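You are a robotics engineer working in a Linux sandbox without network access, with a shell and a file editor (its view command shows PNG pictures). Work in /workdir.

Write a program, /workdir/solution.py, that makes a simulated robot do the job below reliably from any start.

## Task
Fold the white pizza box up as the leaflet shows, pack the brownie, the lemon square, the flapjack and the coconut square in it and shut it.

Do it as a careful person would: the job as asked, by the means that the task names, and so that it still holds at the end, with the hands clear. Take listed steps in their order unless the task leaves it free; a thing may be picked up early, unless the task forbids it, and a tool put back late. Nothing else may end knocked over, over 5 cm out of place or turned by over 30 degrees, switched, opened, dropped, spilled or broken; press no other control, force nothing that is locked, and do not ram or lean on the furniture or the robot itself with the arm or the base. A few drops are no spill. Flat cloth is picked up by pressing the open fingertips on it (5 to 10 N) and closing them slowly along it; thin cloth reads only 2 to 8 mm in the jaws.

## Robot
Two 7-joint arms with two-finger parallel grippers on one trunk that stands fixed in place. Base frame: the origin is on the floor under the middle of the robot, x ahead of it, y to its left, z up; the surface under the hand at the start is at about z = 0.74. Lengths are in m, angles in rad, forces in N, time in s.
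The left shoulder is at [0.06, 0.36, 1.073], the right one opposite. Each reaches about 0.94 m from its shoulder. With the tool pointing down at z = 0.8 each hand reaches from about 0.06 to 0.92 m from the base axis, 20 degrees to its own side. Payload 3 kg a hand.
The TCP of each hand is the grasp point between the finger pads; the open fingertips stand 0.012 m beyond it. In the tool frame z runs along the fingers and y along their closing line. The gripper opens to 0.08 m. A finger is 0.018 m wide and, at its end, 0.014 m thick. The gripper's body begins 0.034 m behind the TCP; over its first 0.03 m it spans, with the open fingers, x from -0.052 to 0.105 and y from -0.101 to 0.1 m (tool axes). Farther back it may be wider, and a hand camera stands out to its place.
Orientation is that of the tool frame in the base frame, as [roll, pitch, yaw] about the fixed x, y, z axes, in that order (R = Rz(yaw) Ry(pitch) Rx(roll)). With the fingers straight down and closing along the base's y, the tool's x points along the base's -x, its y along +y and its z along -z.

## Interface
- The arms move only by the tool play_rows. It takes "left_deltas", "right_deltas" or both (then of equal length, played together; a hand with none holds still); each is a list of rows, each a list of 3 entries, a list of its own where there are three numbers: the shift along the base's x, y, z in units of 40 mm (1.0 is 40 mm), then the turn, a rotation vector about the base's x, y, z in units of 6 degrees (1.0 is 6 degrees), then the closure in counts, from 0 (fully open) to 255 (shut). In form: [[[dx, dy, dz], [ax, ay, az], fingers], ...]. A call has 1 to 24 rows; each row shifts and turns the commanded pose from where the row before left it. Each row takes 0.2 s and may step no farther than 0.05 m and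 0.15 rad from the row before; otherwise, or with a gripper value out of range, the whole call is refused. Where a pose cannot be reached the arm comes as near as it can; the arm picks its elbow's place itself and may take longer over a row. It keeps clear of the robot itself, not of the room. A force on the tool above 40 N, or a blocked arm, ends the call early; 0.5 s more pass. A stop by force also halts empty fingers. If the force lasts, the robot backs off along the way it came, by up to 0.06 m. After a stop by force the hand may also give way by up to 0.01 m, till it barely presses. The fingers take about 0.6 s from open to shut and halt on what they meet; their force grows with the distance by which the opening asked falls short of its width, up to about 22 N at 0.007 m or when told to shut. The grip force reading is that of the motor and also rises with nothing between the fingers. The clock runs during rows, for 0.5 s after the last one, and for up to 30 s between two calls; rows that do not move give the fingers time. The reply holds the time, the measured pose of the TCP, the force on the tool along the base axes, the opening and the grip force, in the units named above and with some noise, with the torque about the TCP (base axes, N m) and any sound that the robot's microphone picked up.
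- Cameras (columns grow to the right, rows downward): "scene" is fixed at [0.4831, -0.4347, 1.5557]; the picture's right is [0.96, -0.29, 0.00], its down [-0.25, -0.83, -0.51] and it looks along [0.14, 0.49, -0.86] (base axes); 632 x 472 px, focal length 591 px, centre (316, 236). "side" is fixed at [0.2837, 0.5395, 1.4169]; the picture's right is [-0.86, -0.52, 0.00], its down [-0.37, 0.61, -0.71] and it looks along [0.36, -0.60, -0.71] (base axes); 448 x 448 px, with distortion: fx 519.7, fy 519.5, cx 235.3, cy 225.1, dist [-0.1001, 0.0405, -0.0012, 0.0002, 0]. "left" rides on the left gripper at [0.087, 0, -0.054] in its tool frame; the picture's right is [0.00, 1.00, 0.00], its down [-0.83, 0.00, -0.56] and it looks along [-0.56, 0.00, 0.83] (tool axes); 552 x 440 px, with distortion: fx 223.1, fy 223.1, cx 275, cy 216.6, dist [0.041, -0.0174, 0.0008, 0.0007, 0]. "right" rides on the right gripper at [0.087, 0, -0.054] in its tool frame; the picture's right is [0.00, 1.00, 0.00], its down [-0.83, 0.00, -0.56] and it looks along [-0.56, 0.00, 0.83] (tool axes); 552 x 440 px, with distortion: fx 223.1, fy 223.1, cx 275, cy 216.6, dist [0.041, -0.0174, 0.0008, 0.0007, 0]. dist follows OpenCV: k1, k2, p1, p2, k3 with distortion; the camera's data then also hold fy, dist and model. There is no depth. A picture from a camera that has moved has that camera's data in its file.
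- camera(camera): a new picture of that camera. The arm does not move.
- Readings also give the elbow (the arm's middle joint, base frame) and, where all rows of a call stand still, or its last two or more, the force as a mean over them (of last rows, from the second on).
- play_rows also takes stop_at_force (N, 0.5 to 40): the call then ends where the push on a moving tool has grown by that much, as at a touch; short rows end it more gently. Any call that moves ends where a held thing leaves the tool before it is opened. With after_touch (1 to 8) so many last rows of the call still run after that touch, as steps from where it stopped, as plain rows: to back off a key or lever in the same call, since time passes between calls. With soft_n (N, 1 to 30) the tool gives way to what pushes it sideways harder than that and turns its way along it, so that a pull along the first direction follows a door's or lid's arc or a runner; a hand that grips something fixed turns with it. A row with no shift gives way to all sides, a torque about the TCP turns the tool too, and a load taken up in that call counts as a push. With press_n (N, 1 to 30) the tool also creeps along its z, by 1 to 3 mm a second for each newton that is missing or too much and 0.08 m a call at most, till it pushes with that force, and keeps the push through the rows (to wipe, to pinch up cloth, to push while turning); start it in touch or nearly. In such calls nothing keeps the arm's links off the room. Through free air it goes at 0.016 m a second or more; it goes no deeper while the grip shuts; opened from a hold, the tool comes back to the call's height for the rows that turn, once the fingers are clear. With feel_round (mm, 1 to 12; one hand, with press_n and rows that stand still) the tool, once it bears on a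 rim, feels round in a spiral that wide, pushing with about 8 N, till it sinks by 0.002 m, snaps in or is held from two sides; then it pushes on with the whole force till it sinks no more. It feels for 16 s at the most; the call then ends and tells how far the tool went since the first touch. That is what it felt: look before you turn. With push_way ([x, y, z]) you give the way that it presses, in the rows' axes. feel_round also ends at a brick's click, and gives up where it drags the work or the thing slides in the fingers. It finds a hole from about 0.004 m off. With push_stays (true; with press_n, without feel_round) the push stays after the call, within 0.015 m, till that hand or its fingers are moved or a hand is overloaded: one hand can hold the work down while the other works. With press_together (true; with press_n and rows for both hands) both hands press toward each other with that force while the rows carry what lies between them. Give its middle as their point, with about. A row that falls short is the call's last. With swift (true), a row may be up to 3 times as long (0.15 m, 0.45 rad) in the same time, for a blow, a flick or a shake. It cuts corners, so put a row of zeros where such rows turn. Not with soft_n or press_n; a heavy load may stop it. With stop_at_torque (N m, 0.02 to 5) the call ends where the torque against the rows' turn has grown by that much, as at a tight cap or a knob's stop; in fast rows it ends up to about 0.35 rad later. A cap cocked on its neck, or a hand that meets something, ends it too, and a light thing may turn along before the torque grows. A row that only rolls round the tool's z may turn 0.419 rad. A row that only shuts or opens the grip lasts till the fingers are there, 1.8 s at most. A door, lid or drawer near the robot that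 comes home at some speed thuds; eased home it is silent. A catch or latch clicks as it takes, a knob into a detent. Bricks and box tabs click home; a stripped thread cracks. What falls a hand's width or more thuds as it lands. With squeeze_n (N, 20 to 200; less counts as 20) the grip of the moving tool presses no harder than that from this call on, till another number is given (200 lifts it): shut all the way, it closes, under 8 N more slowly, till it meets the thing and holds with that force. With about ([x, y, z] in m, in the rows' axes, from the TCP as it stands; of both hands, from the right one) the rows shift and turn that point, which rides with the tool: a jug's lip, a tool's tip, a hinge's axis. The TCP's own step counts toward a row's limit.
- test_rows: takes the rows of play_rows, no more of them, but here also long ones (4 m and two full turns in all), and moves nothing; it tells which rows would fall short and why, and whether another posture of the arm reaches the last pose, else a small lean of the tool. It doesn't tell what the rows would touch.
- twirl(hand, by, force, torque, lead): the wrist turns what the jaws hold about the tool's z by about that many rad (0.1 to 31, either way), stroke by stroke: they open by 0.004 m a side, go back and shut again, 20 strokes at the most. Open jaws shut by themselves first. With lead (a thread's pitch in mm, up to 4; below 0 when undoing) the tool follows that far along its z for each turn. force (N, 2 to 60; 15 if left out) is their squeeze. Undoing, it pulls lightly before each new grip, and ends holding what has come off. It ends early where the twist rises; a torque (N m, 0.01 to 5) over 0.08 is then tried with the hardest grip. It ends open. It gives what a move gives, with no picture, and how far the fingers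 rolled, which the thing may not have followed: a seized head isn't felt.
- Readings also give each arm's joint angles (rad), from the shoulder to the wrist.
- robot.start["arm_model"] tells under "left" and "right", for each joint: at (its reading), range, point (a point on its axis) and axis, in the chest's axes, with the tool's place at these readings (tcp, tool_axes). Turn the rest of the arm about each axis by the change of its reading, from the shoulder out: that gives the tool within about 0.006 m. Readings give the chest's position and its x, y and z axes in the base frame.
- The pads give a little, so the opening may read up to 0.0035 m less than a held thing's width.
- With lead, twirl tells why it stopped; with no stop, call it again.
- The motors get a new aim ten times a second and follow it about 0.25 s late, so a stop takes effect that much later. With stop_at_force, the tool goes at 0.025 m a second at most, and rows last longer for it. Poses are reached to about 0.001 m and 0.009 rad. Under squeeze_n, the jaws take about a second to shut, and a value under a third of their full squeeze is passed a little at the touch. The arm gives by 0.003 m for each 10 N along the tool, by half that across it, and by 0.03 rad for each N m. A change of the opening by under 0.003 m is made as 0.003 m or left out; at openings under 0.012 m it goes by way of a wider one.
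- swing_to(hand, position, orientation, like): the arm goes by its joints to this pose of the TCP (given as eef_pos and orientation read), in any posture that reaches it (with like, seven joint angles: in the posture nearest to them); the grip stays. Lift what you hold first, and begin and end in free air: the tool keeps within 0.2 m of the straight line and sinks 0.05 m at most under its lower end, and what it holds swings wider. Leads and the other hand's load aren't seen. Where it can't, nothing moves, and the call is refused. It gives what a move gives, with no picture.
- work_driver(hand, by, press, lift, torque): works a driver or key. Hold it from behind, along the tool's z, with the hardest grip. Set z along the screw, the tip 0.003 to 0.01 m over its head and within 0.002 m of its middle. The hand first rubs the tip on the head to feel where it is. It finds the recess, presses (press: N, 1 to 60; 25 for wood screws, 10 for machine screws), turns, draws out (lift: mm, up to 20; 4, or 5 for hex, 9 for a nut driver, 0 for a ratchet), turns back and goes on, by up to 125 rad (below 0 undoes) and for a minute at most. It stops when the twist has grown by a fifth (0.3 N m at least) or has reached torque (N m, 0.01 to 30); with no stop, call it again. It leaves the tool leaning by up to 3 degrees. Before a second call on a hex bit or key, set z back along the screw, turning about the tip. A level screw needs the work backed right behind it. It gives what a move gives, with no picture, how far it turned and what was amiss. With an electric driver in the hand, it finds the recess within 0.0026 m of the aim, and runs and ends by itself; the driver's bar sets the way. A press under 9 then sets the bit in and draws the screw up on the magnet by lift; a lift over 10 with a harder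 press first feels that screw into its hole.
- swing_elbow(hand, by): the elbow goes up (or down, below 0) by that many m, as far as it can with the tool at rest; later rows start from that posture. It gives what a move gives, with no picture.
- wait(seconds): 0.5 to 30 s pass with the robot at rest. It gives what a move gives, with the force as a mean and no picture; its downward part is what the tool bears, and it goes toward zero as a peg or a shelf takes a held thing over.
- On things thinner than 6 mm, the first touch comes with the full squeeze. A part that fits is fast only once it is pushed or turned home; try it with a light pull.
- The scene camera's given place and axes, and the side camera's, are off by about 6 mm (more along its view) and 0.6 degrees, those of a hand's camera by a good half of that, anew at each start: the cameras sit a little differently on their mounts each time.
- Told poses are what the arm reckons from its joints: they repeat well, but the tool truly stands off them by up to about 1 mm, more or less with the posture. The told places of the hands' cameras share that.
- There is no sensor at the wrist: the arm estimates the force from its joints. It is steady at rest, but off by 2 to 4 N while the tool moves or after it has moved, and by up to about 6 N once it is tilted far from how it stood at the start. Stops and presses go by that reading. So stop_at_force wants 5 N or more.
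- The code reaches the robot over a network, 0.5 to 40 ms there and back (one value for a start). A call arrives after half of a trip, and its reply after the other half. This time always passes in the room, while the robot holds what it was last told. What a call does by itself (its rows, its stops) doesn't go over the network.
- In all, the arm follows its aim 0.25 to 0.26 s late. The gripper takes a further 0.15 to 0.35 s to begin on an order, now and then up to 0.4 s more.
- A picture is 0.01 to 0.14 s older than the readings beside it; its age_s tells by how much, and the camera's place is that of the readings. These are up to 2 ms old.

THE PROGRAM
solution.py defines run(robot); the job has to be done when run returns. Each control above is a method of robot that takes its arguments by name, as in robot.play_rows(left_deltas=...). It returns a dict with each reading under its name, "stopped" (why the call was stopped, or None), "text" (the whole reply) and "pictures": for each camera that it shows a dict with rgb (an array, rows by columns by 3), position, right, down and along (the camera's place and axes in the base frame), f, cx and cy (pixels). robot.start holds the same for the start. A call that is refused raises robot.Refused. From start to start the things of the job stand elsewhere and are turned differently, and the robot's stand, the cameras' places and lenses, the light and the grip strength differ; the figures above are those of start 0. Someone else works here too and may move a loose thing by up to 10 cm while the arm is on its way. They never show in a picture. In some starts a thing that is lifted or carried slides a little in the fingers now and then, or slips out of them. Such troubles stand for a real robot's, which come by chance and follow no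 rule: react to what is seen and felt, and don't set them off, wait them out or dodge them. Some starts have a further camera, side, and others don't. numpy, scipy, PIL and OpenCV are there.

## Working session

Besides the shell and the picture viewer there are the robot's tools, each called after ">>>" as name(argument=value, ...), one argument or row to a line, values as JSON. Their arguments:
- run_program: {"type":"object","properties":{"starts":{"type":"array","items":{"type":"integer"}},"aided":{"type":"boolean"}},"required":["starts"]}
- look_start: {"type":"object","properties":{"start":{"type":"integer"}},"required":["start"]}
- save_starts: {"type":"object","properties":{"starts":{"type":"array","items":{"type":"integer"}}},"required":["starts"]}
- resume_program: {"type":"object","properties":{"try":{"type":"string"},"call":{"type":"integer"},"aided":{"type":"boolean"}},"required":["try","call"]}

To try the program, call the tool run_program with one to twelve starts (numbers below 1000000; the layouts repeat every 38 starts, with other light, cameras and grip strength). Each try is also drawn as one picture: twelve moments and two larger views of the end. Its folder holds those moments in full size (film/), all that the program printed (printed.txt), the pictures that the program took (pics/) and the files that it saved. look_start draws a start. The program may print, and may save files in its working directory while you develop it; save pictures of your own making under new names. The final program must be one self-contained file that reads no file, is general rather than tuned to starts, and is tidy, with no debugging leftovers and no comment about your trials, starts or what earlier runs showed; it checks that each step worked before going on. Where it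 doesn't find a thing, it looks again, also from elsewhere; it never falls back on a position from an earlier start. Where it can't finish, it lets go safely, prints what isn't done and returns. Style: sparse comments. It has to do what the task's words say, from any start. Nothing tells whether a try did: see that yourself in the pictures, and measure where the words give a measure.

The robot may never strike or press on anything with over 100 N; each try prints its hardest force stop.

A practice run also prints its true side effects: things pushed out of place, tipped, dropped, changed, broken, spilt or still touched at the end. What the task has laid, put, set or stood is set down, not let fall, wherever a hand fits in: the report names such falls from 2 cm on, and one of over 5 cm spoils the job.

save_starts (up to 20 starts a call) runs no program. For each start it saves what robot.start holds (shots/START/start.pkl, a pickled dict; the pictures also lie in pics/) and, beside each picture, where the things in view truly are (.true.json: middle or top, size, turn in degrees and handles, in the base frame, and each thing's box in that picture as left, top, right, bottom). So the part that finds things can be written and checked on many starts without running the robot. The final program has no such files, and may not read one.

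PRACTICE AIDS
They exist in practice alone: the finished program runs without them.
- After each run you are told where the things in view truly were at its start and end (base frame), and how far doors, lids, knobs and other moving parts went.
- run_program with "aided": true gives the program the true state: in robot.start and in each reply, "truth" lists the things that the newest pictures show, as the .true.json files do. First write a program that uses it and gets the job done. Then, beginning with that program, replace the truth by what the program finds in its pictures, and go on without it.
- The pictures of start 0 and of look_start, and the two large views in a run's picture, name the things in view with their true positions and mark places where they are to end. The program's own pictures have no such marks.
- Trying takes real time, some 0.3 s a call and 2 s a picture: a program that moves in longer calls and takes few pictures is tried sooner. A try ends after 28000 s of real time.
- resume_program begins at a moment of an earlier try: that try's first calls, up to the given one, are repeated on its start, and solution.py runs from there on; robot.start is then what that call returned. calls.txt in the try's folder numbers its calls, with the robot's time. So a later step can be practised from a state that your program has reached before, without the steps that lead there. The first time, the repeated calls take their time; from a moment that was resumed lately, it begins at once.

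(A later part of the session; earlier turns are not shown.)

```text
start 74: the program ran to its end; ended at 608 s after 360 calls; force stops 0; side effects: none; picture: runs/090_start74/film.png
truly, at the start (base frame, m): white pizza box middle [0.598, -0.018, 0.742], turned -178.0 degrees; brownie middle [0.77, 0.124, 0.759], turned -93.0 degrees; white pizza box inside top [0.598, -0.02, 0.743], turned -178.0 degrees; lemon square middle [0.768, 0.042, 0.759], turned -90.0 degrees; flapjack middle [0.765, -0.04, 0.759], turned -95.0 degrees; coconut square middle [0.762, -0.122, 0.759], turned -91.0 degrees; blue lolly stick middle [0.563, 0.327, 0.797], turned -90.0 degrees; purple lolly stick middle [0.638, 0.327, 0.797], turned -90.0 degrees; white pizza box inner wall middle [0.593, 0.147, 0.742], turned to 0.0 degrees (shut 90.0, open 0.0); white pizza box wall top middle [0.594, 0.12, 0.742], turned to 0.0 degrees (shut 90.0, open 0.0); white pizza box front wall middle [0.595, 0.092, 0.742], turned to 0.0 degrees (shut 90.0, open 0.0); green lolly stick middle [0.713, 0.327, 0.797], turned -90.0 degrees; white pizza box lid middle [0.605, -0.235, 0.741], turned to 0.1 degrees (shut 90.0, open 0.0); white pizza box right front ear middle [0.489, 0.091, 0.742], turned to 0.0 degrees (shut 90.0, open 0.0); orange lolly stick middle [0.563, 0.403, 0.797], turned -90.0 degrees; white pizza box left lid wing middle [0.7, -0.235, 0.741], turned to 0.0 degrees (shut 90.0, open 0.0)
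truly, at the end (base frame, m): white pizza box middle [0.578, -0.023, 0.741], turned -179.0 degrees; brownie middle [0.593, -0.073, 0.754], turned -179.0 degrees; white pizza box inside top [0.578, -0.025, 0.743], turned -179.0 degrees; lemon square middle [0.536, -0.04, 0.754], turned -89.0 degrees; flapjack middle [0.558, 0.017, 0.754], turned 1.0 degrees; coconut square middle [0.617, -0.001, 0.754], turned -89.0 degrees; white pizza box wall top middle [0.577, 0.06, 0.79], turned to 78.3 degrees (shut 90.0, open 0.0); white pizza box right front ear middle [0.524, 0.059, 0.766], turned to 89.6 degrees (shut 90.0, open 0.0); white pizza box lid flap middle [0.577, 0.052, 0.772], turned to 87.9 degrees (shut 90.0, open 0.0); white pizza box inner wall middle [0.577, 0.056, 0.767], turned to 100.6 degrees (shut 90.0, open 0.0); white pizza box front wall middle [0.577, 0.064, 0.766], turned to 89.5 degrees (shut 90.0, open 0.0); white pizza box lid middle [0.578, -0.03, 0.79], turned to 91.7 degrees (shut 90.0, open 0.0); white pizza box right back ear middle [0.524, -0.106, 0.766], turned to 92.4 degrees (shut 90.0, open 0.0); white pizza box back wall middle [0.579, -0.111, 0.766], turned to 87.7 degrees (shut 90.0, open 0.0); white pizza box right lid wing middle [0.501, -0.028, 0.772], turned to 89.7 degrees (shut 90.0, open 0.0); white pizza box right side middle [0.496, -0.024, 0.766], turned to 89.1 degrees (shut 90.0, open 0.0)
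truly, parts that move: white pizza box inner wall turns from 90 (shut) to 0 (open) degrees: 0 at the start, 0 to 138.6 on the way, 100.6 at the end; white pizza box wall top turns from 90 (shut) to 0 (open) degrees: 0 at the start, 0 to 80.4 on the way, 78.3 at the end; white pizza box front wall turns from 90 (shut) to 0 (open) degrees: 0 at the start, -0.2 to 90.6 on the way, 89.5 at the end; white pizza box lid turns from 90 (shut) to 0 (open) degrees: 0.1 at the start, -23.6 to 91.7 on the way, 91.7 at the end; white pizza box right front ear turns from 90 (shut) to 0 (open) degrees: 0 at the start, 0 to 162.1 on the way, 89.6 at the end; white pizza box left lid wing turns from 90 (shut) to 0 (open) degrees: 0 at the start, -0.4 to 171.8 on the way, 94.7 at the end; white pizza box lid flap turns from 90 (shut) to 0 (open) degrees: -0 at the start, -0.1 to 111.2 on the way, 87.9 at the end; white pizza box right lid wing turns from 90 (shut) to 0 (open) degrees: 0 at the start, -0.1 to 172 on the way, 89.7 at the end

start 75: the program ran to its end; ended at 733 s after 456 calls; force stops 1, the hardest at 40 N; side effects: none; picture: runs/090_start75/film.png
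truly, at the start (base frame, m): white pizza box middle [0.556, 0.006, 0.741], turned -172.0 degrees; brownie middle [0.793, 0.12, 0.759], turned -93.0 degrees; white pizza box inside top [0.556, 0.005, 0.743], turned -172.0 degrees; lemon square middle [0.79, 0.038, 0.759], turned -90.0 degrees; flapjack middle [0.788, -0.044, 0.759], turned -95.0 degrees; coconut square middle [0.785, -0.125, 0.759], turned -91.0 degrees; blue lolly stick middle [0.563, 0.327, 0.797], turned -90.0 degrees; purple lolly stick middle [0.638, 0.327, 0.797], turned -90.0 degrees; orange lolly stick middle [0.563, 0.403, 0.797], turned -90.0 degrees; white pizza box inner wall middle [0.533, 0.17, 0.741], turned to 0.0 degrees (shut 90.0, open 0.0); white pizza box wall top middle [0.537, 0.143, 0.741], turned to -0.0 degrees (shut 90.0, open 0.0); white pizza box front wall middle [0.541, 0.116, 0.741], turned to -0.0 degrees (shut 90.0, open 0.0); white pizza box lid flap middle [0.6, -0.308, 0.741], turned to 0.0 degrees (shut 90.0, open 0.0); yellow lolly stick middle [0.638, 0.403, 0.797], turned -90.0 degrees; green lolly stick middle [0.713, 0.327, 0.797], turned -90.0 degrees; stick holder middle [0.638, 0.365, 0.769], turned -90.0 degrees
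truly, at the end (base frame, m): white pizza box middle [0.531, -0.061, 0.741], turned -176.0 degrees; brownie middle [0.55, -0.11, 0.754], turned -177.0 degrees; white pizza box inside top [0.531, -0.063, 0.743], turned -176.0 degrees; lemon square middle [0.49, -0.082, 0.754], turned -87.0 degrees; flapjack middle [0.511, -0.022, 0.754], turned 3.0 degrees; coconut square middle [0.572, -0.035, 0.754], turned -87.0 degrees; white pizza box wall top middle [0.526, 0.022, 0.79], turned to 77.6 degrees (shut 90.0, open 0.0); white pizza box right front ear middle [0.474, 0.019, 0.766], turned to 89.6 degrees (shut 90.0, open 0.0); white pizza box lid flap middle [0.527, 0.015, 0.771], turned to 89.8 degrees (shut 90.0, open 0.0); white pizza box inner wall middle [0.526, 0.019, 0.767], turned to 101.3 degrees (shut 90.0, open 0.0); white pizza box front wall middle [0.526, 0.026, 0.766], turned to 89.5 degrees (shut 90.0, open 0.0); white pizza box lid middle [0.532, -0.066, 0.79], turned to 90.3 degrees (shut 90.0, open 0.0); white pizza box right back ear middle [0.482, -0.147, 0.766], turned to 91.0 degrees (shut 90.0, open 0.0); white pizza box back wall middle [0.537, -0.148, 0.766], turned to 89.5 degrees (shut 90.0, open 0.0); white pizza box right lid wing middle [0.454, -0.068, 0.771], turned to 89.1 degrees (shut 90.0, open 0.0); white pizza box right side middle [0.45, -0.066, 0.766], turned to 89.1 degrees (shut 90.0, open 0.0)
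truly, parts that move: white pizza box inner wall turns from 90 (shut) to 0 (open) degrees: 0 at the start, 0 to 138.4 on the way, 101.3 at the end; white pizza box wall top turns from 90 (shut) to 0 (open) degrees: -0 at the start, -0 to 80 on the way, 77.6 at the end; white pizza box front wall turns from 90 (shut) to 0 (open) degrees: -0 at the start, -0.2 to 90.7 on the way, 89.5 at the end; white pizza box lid flap turns from 90 (shut) to 0 (open) degrees: 0 at the start, -0.1 to 108.3 on the way, 89.8 at the end; white pizza box lid turns from 90 (shut) to 0 (open) degrees: 0 at the start, -22.9 to 90.3 on the way, 90.3 at the end; white pizza box left lid wing turns from 90 (shut) to 0 (open) degrees: 0 at the start, -0.3 to 170.2 on the way, 93.6 at the end; white pizza box right lid wing turns from 90 (shut) to 0 (open) degrees: 0 at the start, -0.1 to 171.8 on the way, 89.1 at the end; white pizza box back wall turns from 90 (shut) to 0 (open) degrees: -0 at the start, -13.4 to 90.6 on the way, 89.5 at the end

start 59: the program ran to its end; ended at 669 s after 402 calls; force stops 0; side effects: none; picture: runs/090_start59/film.png
truly, at the start (base frame, m): white pizza box middle [0.559, -0.015, 0.742], turned 177.0 degrees; brownie middle [0.766, -0.078, 0.759], turned -96.0 degrees; white pizza box inside top [0.558, -0.017, 0.743], turned 177.0 degrees; lemon square middle [0.76, -0.16, 0.759], turned -92.0 degrees; flapjack middle [0.753, -0.242, 0.759], turned -98.0 degrees; coconut square middle [0.747, -0.324, 0.759], turned -94.0 degrees; blue lolly stick middle [0.563, 0.227, 0.797], turned -90.0 degrees; purple lolly stick middle [0.638, 0.227, 0.797], turned -90.0 degrees; green lolly stick middle [0.713, 0.227, 0.797], turned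 -90.0 degrees; orange lolly stick middle [0.563, 0.303, 0.797], turned -90.0 degrees; yellow lolly stick middle [0.638, 0.303, 0.797], turned -90.0 degrees; white pizza box lid flap middle [0.541, -0.332, 0.741], turned to -0.0 degrees (shut 90.0, open 0.0); white pizza box lid middle [0.547, -0.231, 0.741], turned to 0.1 degrees (shut 90.0, open 0.0); stick holder middle [0.638, 0.265, 0.769], turned -90.0 degrees; white pizza box inner wall middle [0.568, 0.15, 0.742], turned to 0.0 degrees (shut 90.0, open 0.0); white pizza box wall top middle [0.566, 0.123, 0.742], turned to 0.0 degrees (shut 90.0, open 0.0)
truly, at the end (base frame, m): white pizza box middle [0.516, -0.092, 0.741], turned 180.0 degrees; brownie middle [0.53, -0.143, 0.754], turned 0.0 degrees; white pizza box inside top [0.516, -0.093, 0.743], turned 180.0 degrees; lemon square middle [0.47, -0.109, 0.754], turned -90.0 degrees; flapjack middle [0.498, -0.051, 0.754], turned 0.0 degrees; coconut square middle [0.556, -0.069, 0.754], turned -90.0 degrees; white pizza box wall top middle [0.516, -0.008, 0.79], turned to 80.3 degrees (shut 90.0, open 0.0); white pizza box right front ear middle [0.464, -0.008, 0.766], turned to 89.6 degrees (shut 90.0, open 0.0); white pizza box lid flap middle [0.516, -0.016, 0.771], turned to 89.2 degrees (shut 90.0, open 0.0); white pizza box inner wall middle [0.516, -0.012, 0.767], turned to 98.8 degrees (shut 90.0, open 0.0); white pizza box front wall middle [0.516, -0.005, 0.766], turned to 89.5 degrees (shut 90.0, open 0.0); white pizza box lid middle [0.516, -0.097, 0.79], turned to 90.7 degrees (shut 90.0, open 0.0); white pizza box right back ear middle [0.461, -0.174, 0.766], turned to 91.4 degrees (shut 90.0, open 0.0); white pizza box right lid wing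 middle [0.439, -0.094, 0.771], turned to 89.4 degrees (shut 90.0, open 0.0); white pizza box back wall middle [0.516, -0.179, 0.766], turned to 89.0 degrees (shut 90.0, open 0.0); white pizza box right side middle [0.434, -0.091, 0.766], turned to 89.1 degrees (shut 90.0, open 0.0)
truly, parts that move: white pizza box lid flap turns from 90 (shut) to 0 (open) degrees: -0 at the start, -0.1 to 110.4 on the way, 89.2 at the end; white pizza box lid turns from 90 (shut) to 0 (open) degrees: 0.1 at the start, -19.3 to 90.7 on the way, 90.7 at the end; white pizza box inner wall turns from 90 (shut) to 0 (open) degrees: 0 at the start, 0 to 107 on the way, 98.8 at the end; white pizza box wall top turns from 90 (shut) to 0 (open) degrees: 0 at the start, 0 to 97.6 on the way, 80.3 at the end; white pizza box left lid wing turns from 90 (shut) to 0 (open) degrees: 0 at the start, -0.1 to 170.2 on the way, 93.9 at the end; white pizza box front wall turns from 90 (shut) to 0 (open) degrees: 0 at the start, 0 to 90.5 on the way, 89.5 at the end; white pizza box right lid wing turns from 90 (shut) to 0 (open) degrees: 0 at the start, -0.1 to 172 on the way, 89.4 at the end; white pizza box back wall turns from 90 (shut) to 0 (open) degrees: -0.1 at the start, -13 to 90.7 on the way, 89 at the end

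start 51: the program ran to its end; ended at 666 s after 412 calls; force stops 0; side effects: none; picture: runs/090_start51/film.png
truly, at the start (base frame, m): white pizza box middle [0.615, 0.084, 0.741], turned 177.0 degrees; brownie middle [0.801, 0.123, 0.759], turned -92.0 degrees; white pizza box inside top [0.615, 0.082, 0.743], turned 177.0 degrees; lemon square middle [0.801, 0.041, 0.759], turned -88.0 degrees; flapjack middle [0.801, -0.041, 0.759], turned -93.0 degrees; coconut square middle [0.801, -0.123, 0.759], turned -89.0 degrees; blue lolly stick middle [0.563, 0.327, 0.797], turned -90.0 degrees; purple lolly stick middle [0.638, 0.327, 0.797], turned -90.0 degrees; orange lolly stick middle [0.563, 0.403, 0.797], turned -90.0 degrees; green lolly stick middle [0.713, 0.327, 0.797], turned -90.0 degrees; yellow lolly stick middle [0.638, 0.403, 0.797], turned -90.0 degrees; stick holder middle [0.638, 0.365, 0.769], turned -90.0 degrees; white pizza box inner wall middle [0.624, 0.249, 0.741], turned to 0.0 degrees (shut 90.0, open 0.0); red lolly stick middle [0.713, 0.403, 0.797], turned -90.0 degrees; white pizza box wall top middle [0.622, 0.222, 0.741], turned to -0.0 degrees (shut 90.0, open 0.0); white pizza box front wall middle [0.621, 0.194, 0.741], turned to -0.0 degrees (shut 90.0, open 0.0)
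truly, at the end (base frame, m): white pizza box middle [0.541, -0.014, 0.741], turned 180.0 degrees; brownie middle [0.556, -0.064, 0.754], turned 179.0 degrees; white pizza box inside top [0.541, -0.015, 0.743], turned 180.0 degrees; lemon square middle [0.499, -0.031, 0.754], turned -91.0 degrees; flapjack middle [0.525, 0.027, 0.754], turned -1.0 degrees; coconut square middle [0.584, 0.007, 0.754], turned -91.0 degrees; white pizza box wall top middle [0.542, 0.07, 0.79], turned to 77.9 degrees (shut 90.0, open 0.0); white pizza box right front ear middle [0.489, 0.07, 0.766], turned to 89.6 degrees (shut 90.0, open 0.0); white pizza box lid flap middle [0.542, 0.062, 0.768], turned to 88.8 degrees (shut 90.0, open 0.0); white pizza box inner wall middle [0.542, 0.066, 0.767], turned to 101.1 degrees (shut 90.0, open 0.0); white pizza box front wall middle [0.542, 0.073, 0.766], turned to 89.5 degrees (shut 90.0, open 0.0); white pizza box lid middle [0.541, -0.019, 0.789], turned to 91.3 degrees (shut 90.0, open 0.0); white pizza box right back ear middle [0.486, -0.097, 0.766], turned to 89.5 degrees (shut 90.0, open 0.0); white pizza box back wall middle [0.541, -0.101, 0.766], turned to 89.3 degrees (shut 90.0, open 0.0); white pizza box right lid wing middle [0.464, -0.016, 0.77], turned to 89.1 degrees (shut 90.0, open 0.0); white pizza box right side middle [0.459, -0.013, 0.766], turned to 89.2 degrees (shut 90.0, open 0.0)
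truly, parts that move: white pizza box inner wall turns from 90 (shut) to 0 (open) degrees: 0 at the start, 0 to 136.4 on the way, 101.1 at the end; white pizza box wall top turns from 90 (shut) to 0 (open) degrees: -0 at the start, -0 to 80.3 on the way, 77.9 at the end; white pizza box front wall turns from 90 (shut) to 0 (open) degrees: -0 at the start, -0.1 to 90.6 on the way, 89.5 at the end; white pizza box lid flap turns from 90 (shut) to 0 (open) degrees: 0 at the start, -0.1 to 110.9 on the way, 88.8 at the end; white pizza box lid turns from 90 (shut) to 0 (open) degrees: 0 at the start, -20 to 91.3 on the way, 91.3 at the end; white pizza box left lid wing turns from 90 (shut) to 0 (open) degrees: 0 at the start, -0.1 to 171.9 on the way, 94.6 at the end; white pizza box right lid wing turns from 90 (shut) to 0 (open) degrees: 0 at the start, -0.1 to 172 on the way, 89.1 at the end; white pizza box back wall turns from 90 (shut) to 0 (open) degrees: -0 at the start, -15.4 to 90.6 on the way, 89.3 at the end

start 54: the program ran to its end; ended at 617 s after 378 calls; force stops 0; side effects: none; picture: runs/090_start54/film.png
truly, at the start (base frame, m): white pizza box middle [0.615, 0.062, 0.742], turned 167.0 degrees; brownie middle [0.797, 0.153, 0.759], turned -95.0 degrees; white pizza box inside top [0.614, 0.06, 0.743], turned 167.0 degrees; lemon square middle [0.793, 0.071, 0.759], turned -91.0 degrees; flapjack middle [0.788, -0.011, 0.759], turned -96.0 degrees; coconut square middle [0.783, -0.093, 0.759], turned -93.0 degrees; purple lolly stick middle [0.638, 0.377, 0.797], turned -90.0 degrees; blue lolly stick middle [0.563, 0.377, 0.797], turned -90.0 degrees; green lolly stick middle [0.713, 0.377, 0.797], turned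 -90.0 degrees; yellow lolly stick middle [0.638, 0.453, 0.797], turned -90.0 degrees; orange lolly stick middle [0.563, 0.453, 0.797], turned -90.0 degrees; stick holder middle [0.638, 0.415, 0.769], turned -90.0 degrees; red lolly stick middle [0.713, 0.453, 0.797], turned -90.0 degrees; white pizza box inner wall middle [0.651, 0.223, 0.741], turned to 0.0 degrees (shut 90.0, open 0.0); white pizza box wall top middle [0.645, 0.197, 0.741], turned to 0.0 degrees (shut 90.0, open 0.0); white pizza box right front ear middle [0.537, 0.195, 0.741], turned to -0.0 degrees (shut 90.0, open 0.0)
truly, at the end (base frame, m): white pizza box middle [0.533, 0.028, 0.741], turned 179.0 degrees; white pizza box inside top [0.533, 0.027, 0.743], turned 179.0 degrees; flapjack middle [0.516, 0.069, 0.754], turned -1.0 degrees; coconut square middle [0.576, 0.051, 0.754], turned -91.0 degrees; white pizza box wall top middle [0.534, 0.112, 0.79], turned to 78.5 degrees (shut 90.0, open 0.0); white pizza box right front ear middle [0.481, 0.113, 0.766], turned to 89.6 degrees (shut 90.0, open 0.0); white pizza box lid flap middle [0.534, 0.104, 0.77], turned to 89.2 degrees (shut 90.0, open 0.0); white pizza box inner wall middle [0.534, 0.108, 0.767], turned to 100.5 degrees (shut 90.0, open 0.0); white pizza box front wall middle [0.534, 0.115, 0.766], turned to 89.5 degrees (shut 90.0, open 0.0); white pizza box lid middle [0.533, 0.023, 0.789], turned to 90.9 degrees (shut 90.0, open 0.0); white pizza box right back ear middle [0.477, -0.053, 0.766], turned to 91.8 degrees (shut 90.0, open 0.0); white pizza box back wall middle [0.532, -0.058, 0.766], turned to 89.3 degrees (shut 90.0, open 0.0); white pizza box right lid wing middle [0.456, 0.027, 0.771], turned to 88.9 degrees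 (shut 90.0, open 0.0); white pizza box right side middle [0.451, 0.03, 0.766], turned to 89.1 degrees (shut 90.0, open 0.0); white pizza box left front ear middle [0.587, 0.111, 0.766], turned to 89.6 degrees (shut 90.0, open 0.0); white pizza box left back ear middle [0.587, -0.056, 0.766], turned to 89.6 degrees (shut 90.0, open 0.0)
truly, parts that move: white pizza box inner wall turns from 90 (shut) to 0 (open) degrees: 0 at the start, 0 to 110.8 on the way, 100.5 at the end; white pizza box wall top turns from 90 (shut) to 0 (open) degrees: 0 at the start, 0 to 80.2 on the way, 78.5 at the end; white pizza box right front ear turns from 90 (shut) to 0 (open) degrees: -0 at the start, -0 to 161.6 on the way, 89.6 at the end; white pizza box lid flap turns from 90 (shut) to 0 (open) degrees: 0 at the start, -0.1 to 108.5 on the way, 89.2 at the end; white pizza box lid turns from 90 (shut) to 0 (open) degrees: 0 at the start, -21.6 to 90.9 on the way, 90.9 at the end; white pizza box front wall turns from 90 (shut) to 0 (open) degrees: 0 at the start, -0.1 to 90.5 on the way, 89.5 at the end; white pizza box left lid wing turns from 90 (shut) to 0 (open) degrees: 0 at the start, -0.3 to 170.8 on the way, 94.3 at the end; white pizza box right lid wing turns from 90 (shut) to 0 (open) degrees: 0 at the start, -0.1 to 172 on the way, 88.9 at the end

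start 52: the program ran to its end; ended at 654 s after 391 calls; force stops 0; side effects: none; picture: runs/090_start52/film.png
truly, at the start (base frame, m): white pizza box middle [0.62, -0.019, 0.742], turned 168.0 degrees; brownie middle [0.787, 0.015, 0.761], turned 87.0 degrees; white pizza box inside top [0.62, -0.02, 0.743], turned 168.0 degrees; lemon square middle [0.789, 0.097, 0.761], turned 91.0 degrees; flapjack middle [0.791, 0.179, 0.761], turned 85.0 degrees; coconut square middle [0.793, 0.261, 0.761], turned 89.0 degrees; blue lolly stick middle [0.563, 0.377, 0.797], turned -90.0 degrees; orange lolly stick middle [0.563, 0.453, 0.797], turned -90.0 degrees; purple lolly stick middle [0.638, 0.377, 0.797], turned -90.0 degrees; yellow lolly stick middle [0.638, 0.453, 0.797], turned -90.0 degrees; white pizza box lid middle [0.574, -0.23, 0.742], turned to 0.0 degrees (shut 90.0, open 0.0); white pizza box back wall middle [0.597, -0.127, 0.742], turned to -0.0 degrees (shut 90.0, open 0.0); white pizza box left lid wing middle [0.667, -0.254, 0.742], turned to -0.0 degrees (shut 90.0, open 0.0); green lolly stick middle [0.713, 0.377, 0.797], turned -90.0 degrees; white pizza box left back ear middle [0.7, -0.149, 0.742], turned to 0.0 degrees (shut 90.0, open 0.0); stick holder middle [0.638, 0.415, 0.769], turned -90.0 degrees
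truly, at the end (base frame, m): white pizza box middle [0.567, 0.069, 0.741], turned -176.0 degrees; brownie middle [0.585, 0.019, 0.754], turned 4.0 degrees; white pizza box inside top [0.567, 0.067, 0.743], turned -176.0 degrees; lemon square middle [0.524, 0.047, 0.754], turned 94.0 degrees; flapjack middle [0.547, 0.111, 0.754], turned 4.0 degrees; coconut square middle [0.607, 0.092, 0.754], turned 94.0 degrees; white pizza box wall top middle [0.561, 0.152, 0.79], turned to 81.0 degrees (shut 90.0, open 0.0); white pizza box right front ear middle [0.509, 0.148, 0.766], turned to 89.6 degrees (shut 90.0, open 0.0); white pizza box lid flap middle [0.562, 0.144, 0.772], turned to 88.2 degrees (shut 90.0, open 0.0); white pizza box inner wall middle [0.561, 0.148, 0.767], turned to 98.1 degrees (shut 90.0, open 0.0); white pizza box front wall middle [0.561, 0.155, 0.766], turned to 89.5 degrees (shut 90.0, open 0.0); white pizza box lid middle [0.567, 0.062, 0.79], turned to 91.4 degrees (shut 90.0, open 0.0); white pizza box right back ear middle [0.518, -0.018, 0.766], turned to 90.5 degrees (shut 90.0, open 0.0); white pizza box back wall middle [0.573, -0.019, 0.766], turned to 88.0 degrees (shut 90.0, open 0.0); white pizza box right lid wing middle [0.49, 0.06, 0.772], turned to 88.9 degrees (shut 90.0, open 0.0); white pizza box right side middle [0.485, 0.063, 0.766], turned to 89.1 degrees (shut 90.0, open 0.0)
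truly, parts that move: white pizza box lid turns from 90 (shut) to 0 (open) degrees: 0 at the start, -22.9 to 91.4 on the way, 91.4 at the end; white pizza box back wall turns from 90 (shut) to 0 (open) degrees: -0 at the start, -12.5 to 90.6 on the way, 88 at the end; white pizza box left lid wing turns from 90 (shut) to 0 (open) degrees: -0 at the start, -0.1 to 166.5 on the way, 91.9 at the end; white pizza box left back ear turns from 90 (shut) to 0 (open) degrees: 0 at the start, 0 to 164.1 on the way, 90.5 at the end; white pizza box lid flap turns from 90 (shut) to 0 (open) degrees: -0 at the start, -0.1 to 108.6 on the way, 88.2 at the end; white pizza box front wall turns from 90 (shut) to 0 (open) degrees: -0 at the start, -0.1 to 90.4 on the way, 89.5 at the end; white pizza box wall top turns from 90 (shut) to 0 (open) degrees: -0 at the start, -0 to 98.1 on the way, 81 at the end; white pizza box inner wall turns from 90 (shut) to 0 (open) degrees: -0 at the start, -0 to 108.1 on the way, 98.1 at the end

start 64: the program ran to its end; ended at 706 s after 418 calls; force stops 0; side effects: none; picture: runs/090_start64/film.png
truly, at the start (base frame, m): white pizza box middle [0.586, -0.096, 0.741], turned 172.0 degrees; brownie middle [0.795, 0.097, 0.759], turned -94.0 degrees; white pizza box inside top [0.586, -0.098, 0.743], turned 172.0 degrees; lemon square middle [0.791, 0.015, 0.759], turned -90.0 degrees; flapjack middle [0.787, -0.066, 0.759], turned -96.0 degrees; coconut square middle [0.783, -0.148, 0.759], turned -92.0 degrees; white pizza box right lid wing middle [0.46, -0.3, 0.741], turned to 0.0 degrees (shut 90.0, open 0.0); white pizza box lid middle [0.555, -0.311, 0.741], turned to 0.0 degrees (shut 90.0, open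 0.0); white pizza box right back ear middle [0.466, -0.191, 0.741], turned to 0.0 degrees (shut 90.0, open 0.0); white pizza box lid flap middle [0.541, -0.41, 0.741], turned to 0.0 degrees (shut 90.0, open 0.0); white pizza box back wall middle [0.57, -0.206, 0.741], turned to -0.0 degrees (shut 90.0, open 0.0); blue lolly stick middle [0.563, 0.277, 0.797], turned -90.0 degrees; purple lolly stick middle [0.638, 0.277, 0.797], turned -90.0 degrees; white pizza box left lid wing middle [0.65, -0.327, 0.741], turned to 0.0 degrees (shut 90.0, open 0.0); white pizza box inner wall middle [0.609, 0.067, 0.741], turned to 0.0 degrees (shut 90.0, open 0.0); white pizza box right front ear middle [0.497, 0.03, 0.741], turned to -0.0 degrees (shut 90.0, open 0.0)
truly, at the end (base frame, m): white pizza box middle [0.53, -0.044, 0.741], turned -176.0 degrees; brownie middle [0.549, -0.092, 0.754], turned -177.0 degrees; white pizza box inside top [0.53, -0.046, 0.743], turned -176.0 degrees; lemon square middle [0.489, -0.066, 0.754], turned -87.0 degrees; flapjack middle [0.511, -0.005, 0.754], turned 3.0 degrees; coconut square middle [0.573, -0.02, 0.754], turned -87.0 degrees; white pizza box wall top middle [0.525, 0.039, 0.79], turned to 81.4 degrees (shut 90.0, open 0.0); white pizza box right front ear middle [0.472, 0.035, 0.766], turned to 89.6 degrees (shut 90.0, open 0.0); white pizza box lid flap middle [0.525, 0.031, 0.772], turned to 87.8 degrees (shut 90.0, open 0.0); white pizza box inner wall middle [0.525, 0.035, 0.767], turned to 97.6 degrees (shut 90.0, open 0.0); white pizza box front wall middle [0.524, 0.042, 0.766], turned to 89.5 degrees (shut 90.0, open 0.0); white pizza box lid middle [0.53, -0.051, 0.791], turned to 91.7 degrees (shut 90.0,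 open 0.0); white pizza box right back ear middle [0.48, -0.131, 0.766], turned to 90.8 degrees (shut 90.0, open 0.0); white pizza box right lid wing middle [0.453, -0.053, 0.772], turned to 89.9 degrees (shut 90.0, open 0.0); white pizza box back wall middle [0.536, -0.132, 0.766], turned to 87.5 degrees (shut 90.0, open 0.0); white pizza box right side middle [0.448, -0.05, 0.766], turned to 89.0 degrees (shut 90.0, open 0.0)
truly, parts that move: white pizza box right lid wing turns from 90 (shut) to 0 (open) degrees: 0 at the start, -0.1 to 171.6 on the way, 89.9 at the end; white pizza box lid turns from 90 (shut) to 0 (open) degrees: 0 at the start, -45.4 to 91.7 on the way, 91.7 at the end; white pizza box right back ear turns from 90 (shut) to 0 (open) degrees: 0 at the start, 0 to 166.6 on the way, 90.8 at the end; white pizza box lid flap turns from 90 (shut) to 0 (open) degrees: 0 at the start, -0.1 to 110 on the way, 87.8 at the end; white pizza box back wall turns from 90 (shut) to 0 (open) degrees: -0 at the start, -12.9 to 90.6 on the way, 87.5 at the end; white pizza box left lid wing turns from 90 (shut) to 0 (open) degrees: 0 at the start, -0.5 to 167.9 on the way, 93 at the end; white pizza box inner wall turns from 90 (shut) to 0 (open) degrees: 0 at the start, 0 to 110.6 on the way, 97.6 at the end; white pizza box right front ear turns from 90 (shut) to 0 (open) degrees: -0 at the start, -0 to 161.6 on the way, 89.6 at the end

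start 44: the program ran to its end; ended at 671 s after 419 calls; force stops 0; side effects: none; picture: runs/090_start44/film.png
truly, at the start (base frame, m): white pizza box middle [0.642, -0.022, 0.742], turned -167.0 degrees; brownie middle [0.826, 0.032, 0.759], turned -87.0 degrees; white pizza box inside top [0.643, -0.024, 0.743], turned -167.0 degrees; lemon square middle [0.832, -0.05, 0.759], turned -84.0 degrees; flapjack middle [0.838, -0.131, 0.759], turned -89.0 degrees; coconut square middle [0.845, -0.213, 0.759], turned -85.0 degrees; purple lolly stick middle [0.688, 0.327, 0.797], turned -90.0 degrees; blue lolly stick middle [0.613, 0.327, 0.797], turned -90.0 degrees; green lolly stick middle [0.763, 0.327, 0.797], turned -90.0 degrees; yellow lolly stick middle [0.688, 0.403, 0.797], turned -90.0 degrees; orange lolly stick middle [0.613, 0.403, 0.797], turned -90.0 degrees; white pizza box right lid wing middle [0.597, -0.257, 0.741], turned to 0.0 degrees (shut 90.0, open 0.0); stick holder middle [0.688, 0.365, 0.769], turned -90.0 degrees; white pizza box inner wall middle [0.607, 0.139, 0.742], turned to 0.0 degrees (shut 90.0, open 0.0); white pizza box lid flap middle [0.711, -0.332, 0.741], turned to -0.0 degrees (shut 90.0, open 0.0); red lolly stick middle [0.763, 0.403, 0.797], turned -90.0 degrees
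truly, at the end (base frame, m): white pizza box middle [0.573, -0.059, 0.741], turned -177.0 degrees; brownie middle [0.59, -0.109, 0.754], turned -178.0 degrees; white pizza box inside top [0.573, -0.061, 0.743], turned -177.0 degrees; lemon square middle [0.536, -0.08, 0.754], turned -88.0 degrees; flapjack middle [0.554, -0.018, 0.754], turned 2.0 degrees; coconut square middle [0.616, -0.037, 0.754], turned -87.0 degrees; white pizza box wall top middle [0.568, 0.024, 0.79], turned to 78.0 degrees (shut 90.0, open 0.0); white pizza box right front ear middle [0.516, 0.021, 0.766], turned to 89.6 degrees (shut 90.0, open 0.0); white pizza box lid flap middle [0.569, 0.016, 0.771], turned to 88.2 degrees (shut 90.0, open 0.0); white pizza box inner wall middle [0.569, 0.021, 0.767], turned to 100.9 degrees (shut 90.0, open 0.0); white pizza box front wall middle [0.568, 0.028, 0.766], turned to 89.5 degrees (shut 90.0, open 0.0); white pizza box lid middle [0.573, -0.066, 0.79], turned to 91.5 degrees (shut 90.0, open 0.0); white pizza box right back ear middle [0.523, -0.144, 0.766], turned to 92.3 degrees (shut 90.0, open 0.0); white pizza box right lid wing middle [0.496, -0.067, 0.772], turned to 89.6 degrees (shut 90.0, open 0.0); white pizza box back wall middle [0.578, -0.146, 0.766], turned to 88.0 degrees (shut 90.0, open 0.0); white pizza box right side middle [0.491, -0.064, 0.766], turned to 89.0 degrees (shut 90.0, open 0.0)
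truly, parts that move: white pizza box right lid wing turns from 90 (shut) to 0 (open) degrees: 0 at the start, -0.1 to 172 on the way, 89.6 at the end; white pizza box inner wall turns from 90 (shut) to 0 (open) degrees: 0 at the start, 0 to 136.2 on the way, 100.9 at the end; white pizza box lid flap turns from 90 (shut) to 0 (open) degrees: -0 at the start, -0.1 to 108.8 on the way, 88.2 at the end; white pizza box lid turns from 90 (shut) to 0 (open) degrees: 0.1 at the start, -23.6 to 91.5 on the way, 91.5 at the end; white pizza box front wall turns from 90 (shut) to 0 (open) degrees: 0 at the start, -0.2 to 90.7 on the way, 89.5 at the end; white pizza box wall top turns from 90 (shut) to 0 (open) degrees: 0 at the start, 0 to 80.2 on the way, 78 at the end; white pizza box left lid wing turns from 90 (shut) to 0 (open) degrees: 0 at the start, -0.5 to 170.7 on the way, 94.3 at the end; white pizza box left front ear turns from 90 (shut) to 0 (open) degrees: 0 at the start, -0.1 to 161.1 on the way, 89.6 at the end

start 46: the program ran to its end; ended at 702 s after 447 calls; force stops 0; side effects: none; picture: runs/090_start46/film.png
truly, at the start (base frame, m): white pizza box middle [0.665, 0.03, 0.741], turned 170.0 degrees; brownie middle [0.845, 0.079, 0.759], turned -94.0 degrees; white pizza box inside top [0.665, 0.029, 0.743], turned 170.0 degrees; lemon square middle [0.842, -0.002, 0.759], turned -90.0 degrees; flapjack middle [0.838, -0.084, 0.759], turned -95.0 degrees; coconut square middle [0.835, -0.166, 0.759], turned -92.0 degrees; blue lolly stick middle [0.613, 0.327, 0.797], turned -90.0 degrees; orange lolly stick middle [0.613, 0.403, 0.797], turned -90.0 degrees; purple lolly stick middle [0.688, 0.327, 0.797],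 turned -90.0 degrees; yellow lolly stick middle [0.688, 0.403, 0.797], turned -90.0 degrees; stick holder middle [0.688, 0.365, 0.769], turned -90.0 degrees; green lolly stick middle [0.763, 0.327, 0.797], turned -90.0 degrees; white pizza box right front ear middle [0.58, 0.159, 0.741], turned to -0.0 degrees (shut 90.0, open 0.0); red lolly stick middle [0.763, 0.403, 0.797], turned -90.0 degrees; white pizza box inner wall middle [0.693, 0.193, 0.741], turned to 0.0 degrees (shut 90.0, open 0.0); white pizza box wall top middle [0.688, 0.166, 0.741], turned to -0.0 degrees (shut 90.0, open 0.0)
truly, at the end (base frame, m): white pizza box middle [0.58, 0.019, 0.741], turned 179.0 degrees; brownie middle [0.594, -0.031, 0.754], turned 179.0 degrees; white pizza box inside top [0.58, 0.017, 0.743], turned 179.0 degrees; lemon square middle [0.538, 0.003, 0.754], turned -91.0 degrees; flapjack middle [0.565, 0.059, 0.754], turned -1.0 degrees; coconut square middle [0.623, 0.04, 0.754], turned -91.0 degrees; white pizza box wall top middle [0.582, 0.102, 0.79], turned to 78.9 degrees (shut 90.0, open 0.0); white pizza box right front ear middle [0.529, 0.103, 0.766], turned to 89.6 degrees (shut 90.0, open 0.0); white pizza box lid flap middle [0.582, 0.094, 0.772], turned to 89.0 degrees (shut 90.0, open 0.0); white pizza box inner wall middle [0.582, 0.098, 0.767], turned to 100.1 degrees (shut 90.0, open 0.0); white pizza box front wall middle [0.582, 0.105, 0.766], turned to 89.5 degrees (shut 90.0, open 0.0); white pizza box lid middle [0.58, 0.012, 0.79], turned to 90.8 degrees (shut 90.0, open 0.0); white pizza box right back ear middle [0.524, -0.062, 0.766], turned to 93.0 degrees (shut 90.0, open 0.0); white pizza box back wall middle [0.579, -0.069, 0.766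], turned to 88.6 degrees (shut 90.0, open 0.0); white pizza box right lid wing middle [0.503, 0.017, 0.772], turned to 89.8 degrees (shut 90.0, open 0.0); white pizza box right side middle [0.498, 0.02, 0.766], turned to 89.0 degrees (shut 90.0, open 0.0)
truly, parts that move: white pizza box right front ear turns from 90 (shut) to 0 (open) degrees: -0 at the start, -0 to 162.4 on the way, 89.6 at the end; white pizza box inner wall turns from 90 (shut) to 0 (open) degrees: 0 at the start, 0 to 137.1 on the way, 100.1 at the end; white pizza box wall top turns from 90 (shut) to 0 (open) degrees: -0 at the start, -0 to 81.3 on the way, 78.9 at the end; white pizza box lid flap turns from 90 (shut) to 0 (open) degrees: 0 at the start, -0.1 to 112.1 on the way, 89 at the end; white pizza box lid turns from 90 (shut) to 0 (open) degrees: 0 at the start, -18.5 to 90.8 on the way, 90.8 at the end; white pizza box front wall turns from 90 (shut) to 0 (open) degrees: -0 at the start, -0.1 to 90.7 on the way, 89.5 at the end; white pizza box left lid wing turns from 90 (shut) to 0 (open) degrees: 0 at the start, -0.3 to 171.7 on the way, 94.7 at the end; white pizza box right lid wing turns from 90 (shut) to 0 (open) degrees: 0 at the start, -0.1 to 172 on the way, 89.8 at the end
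```

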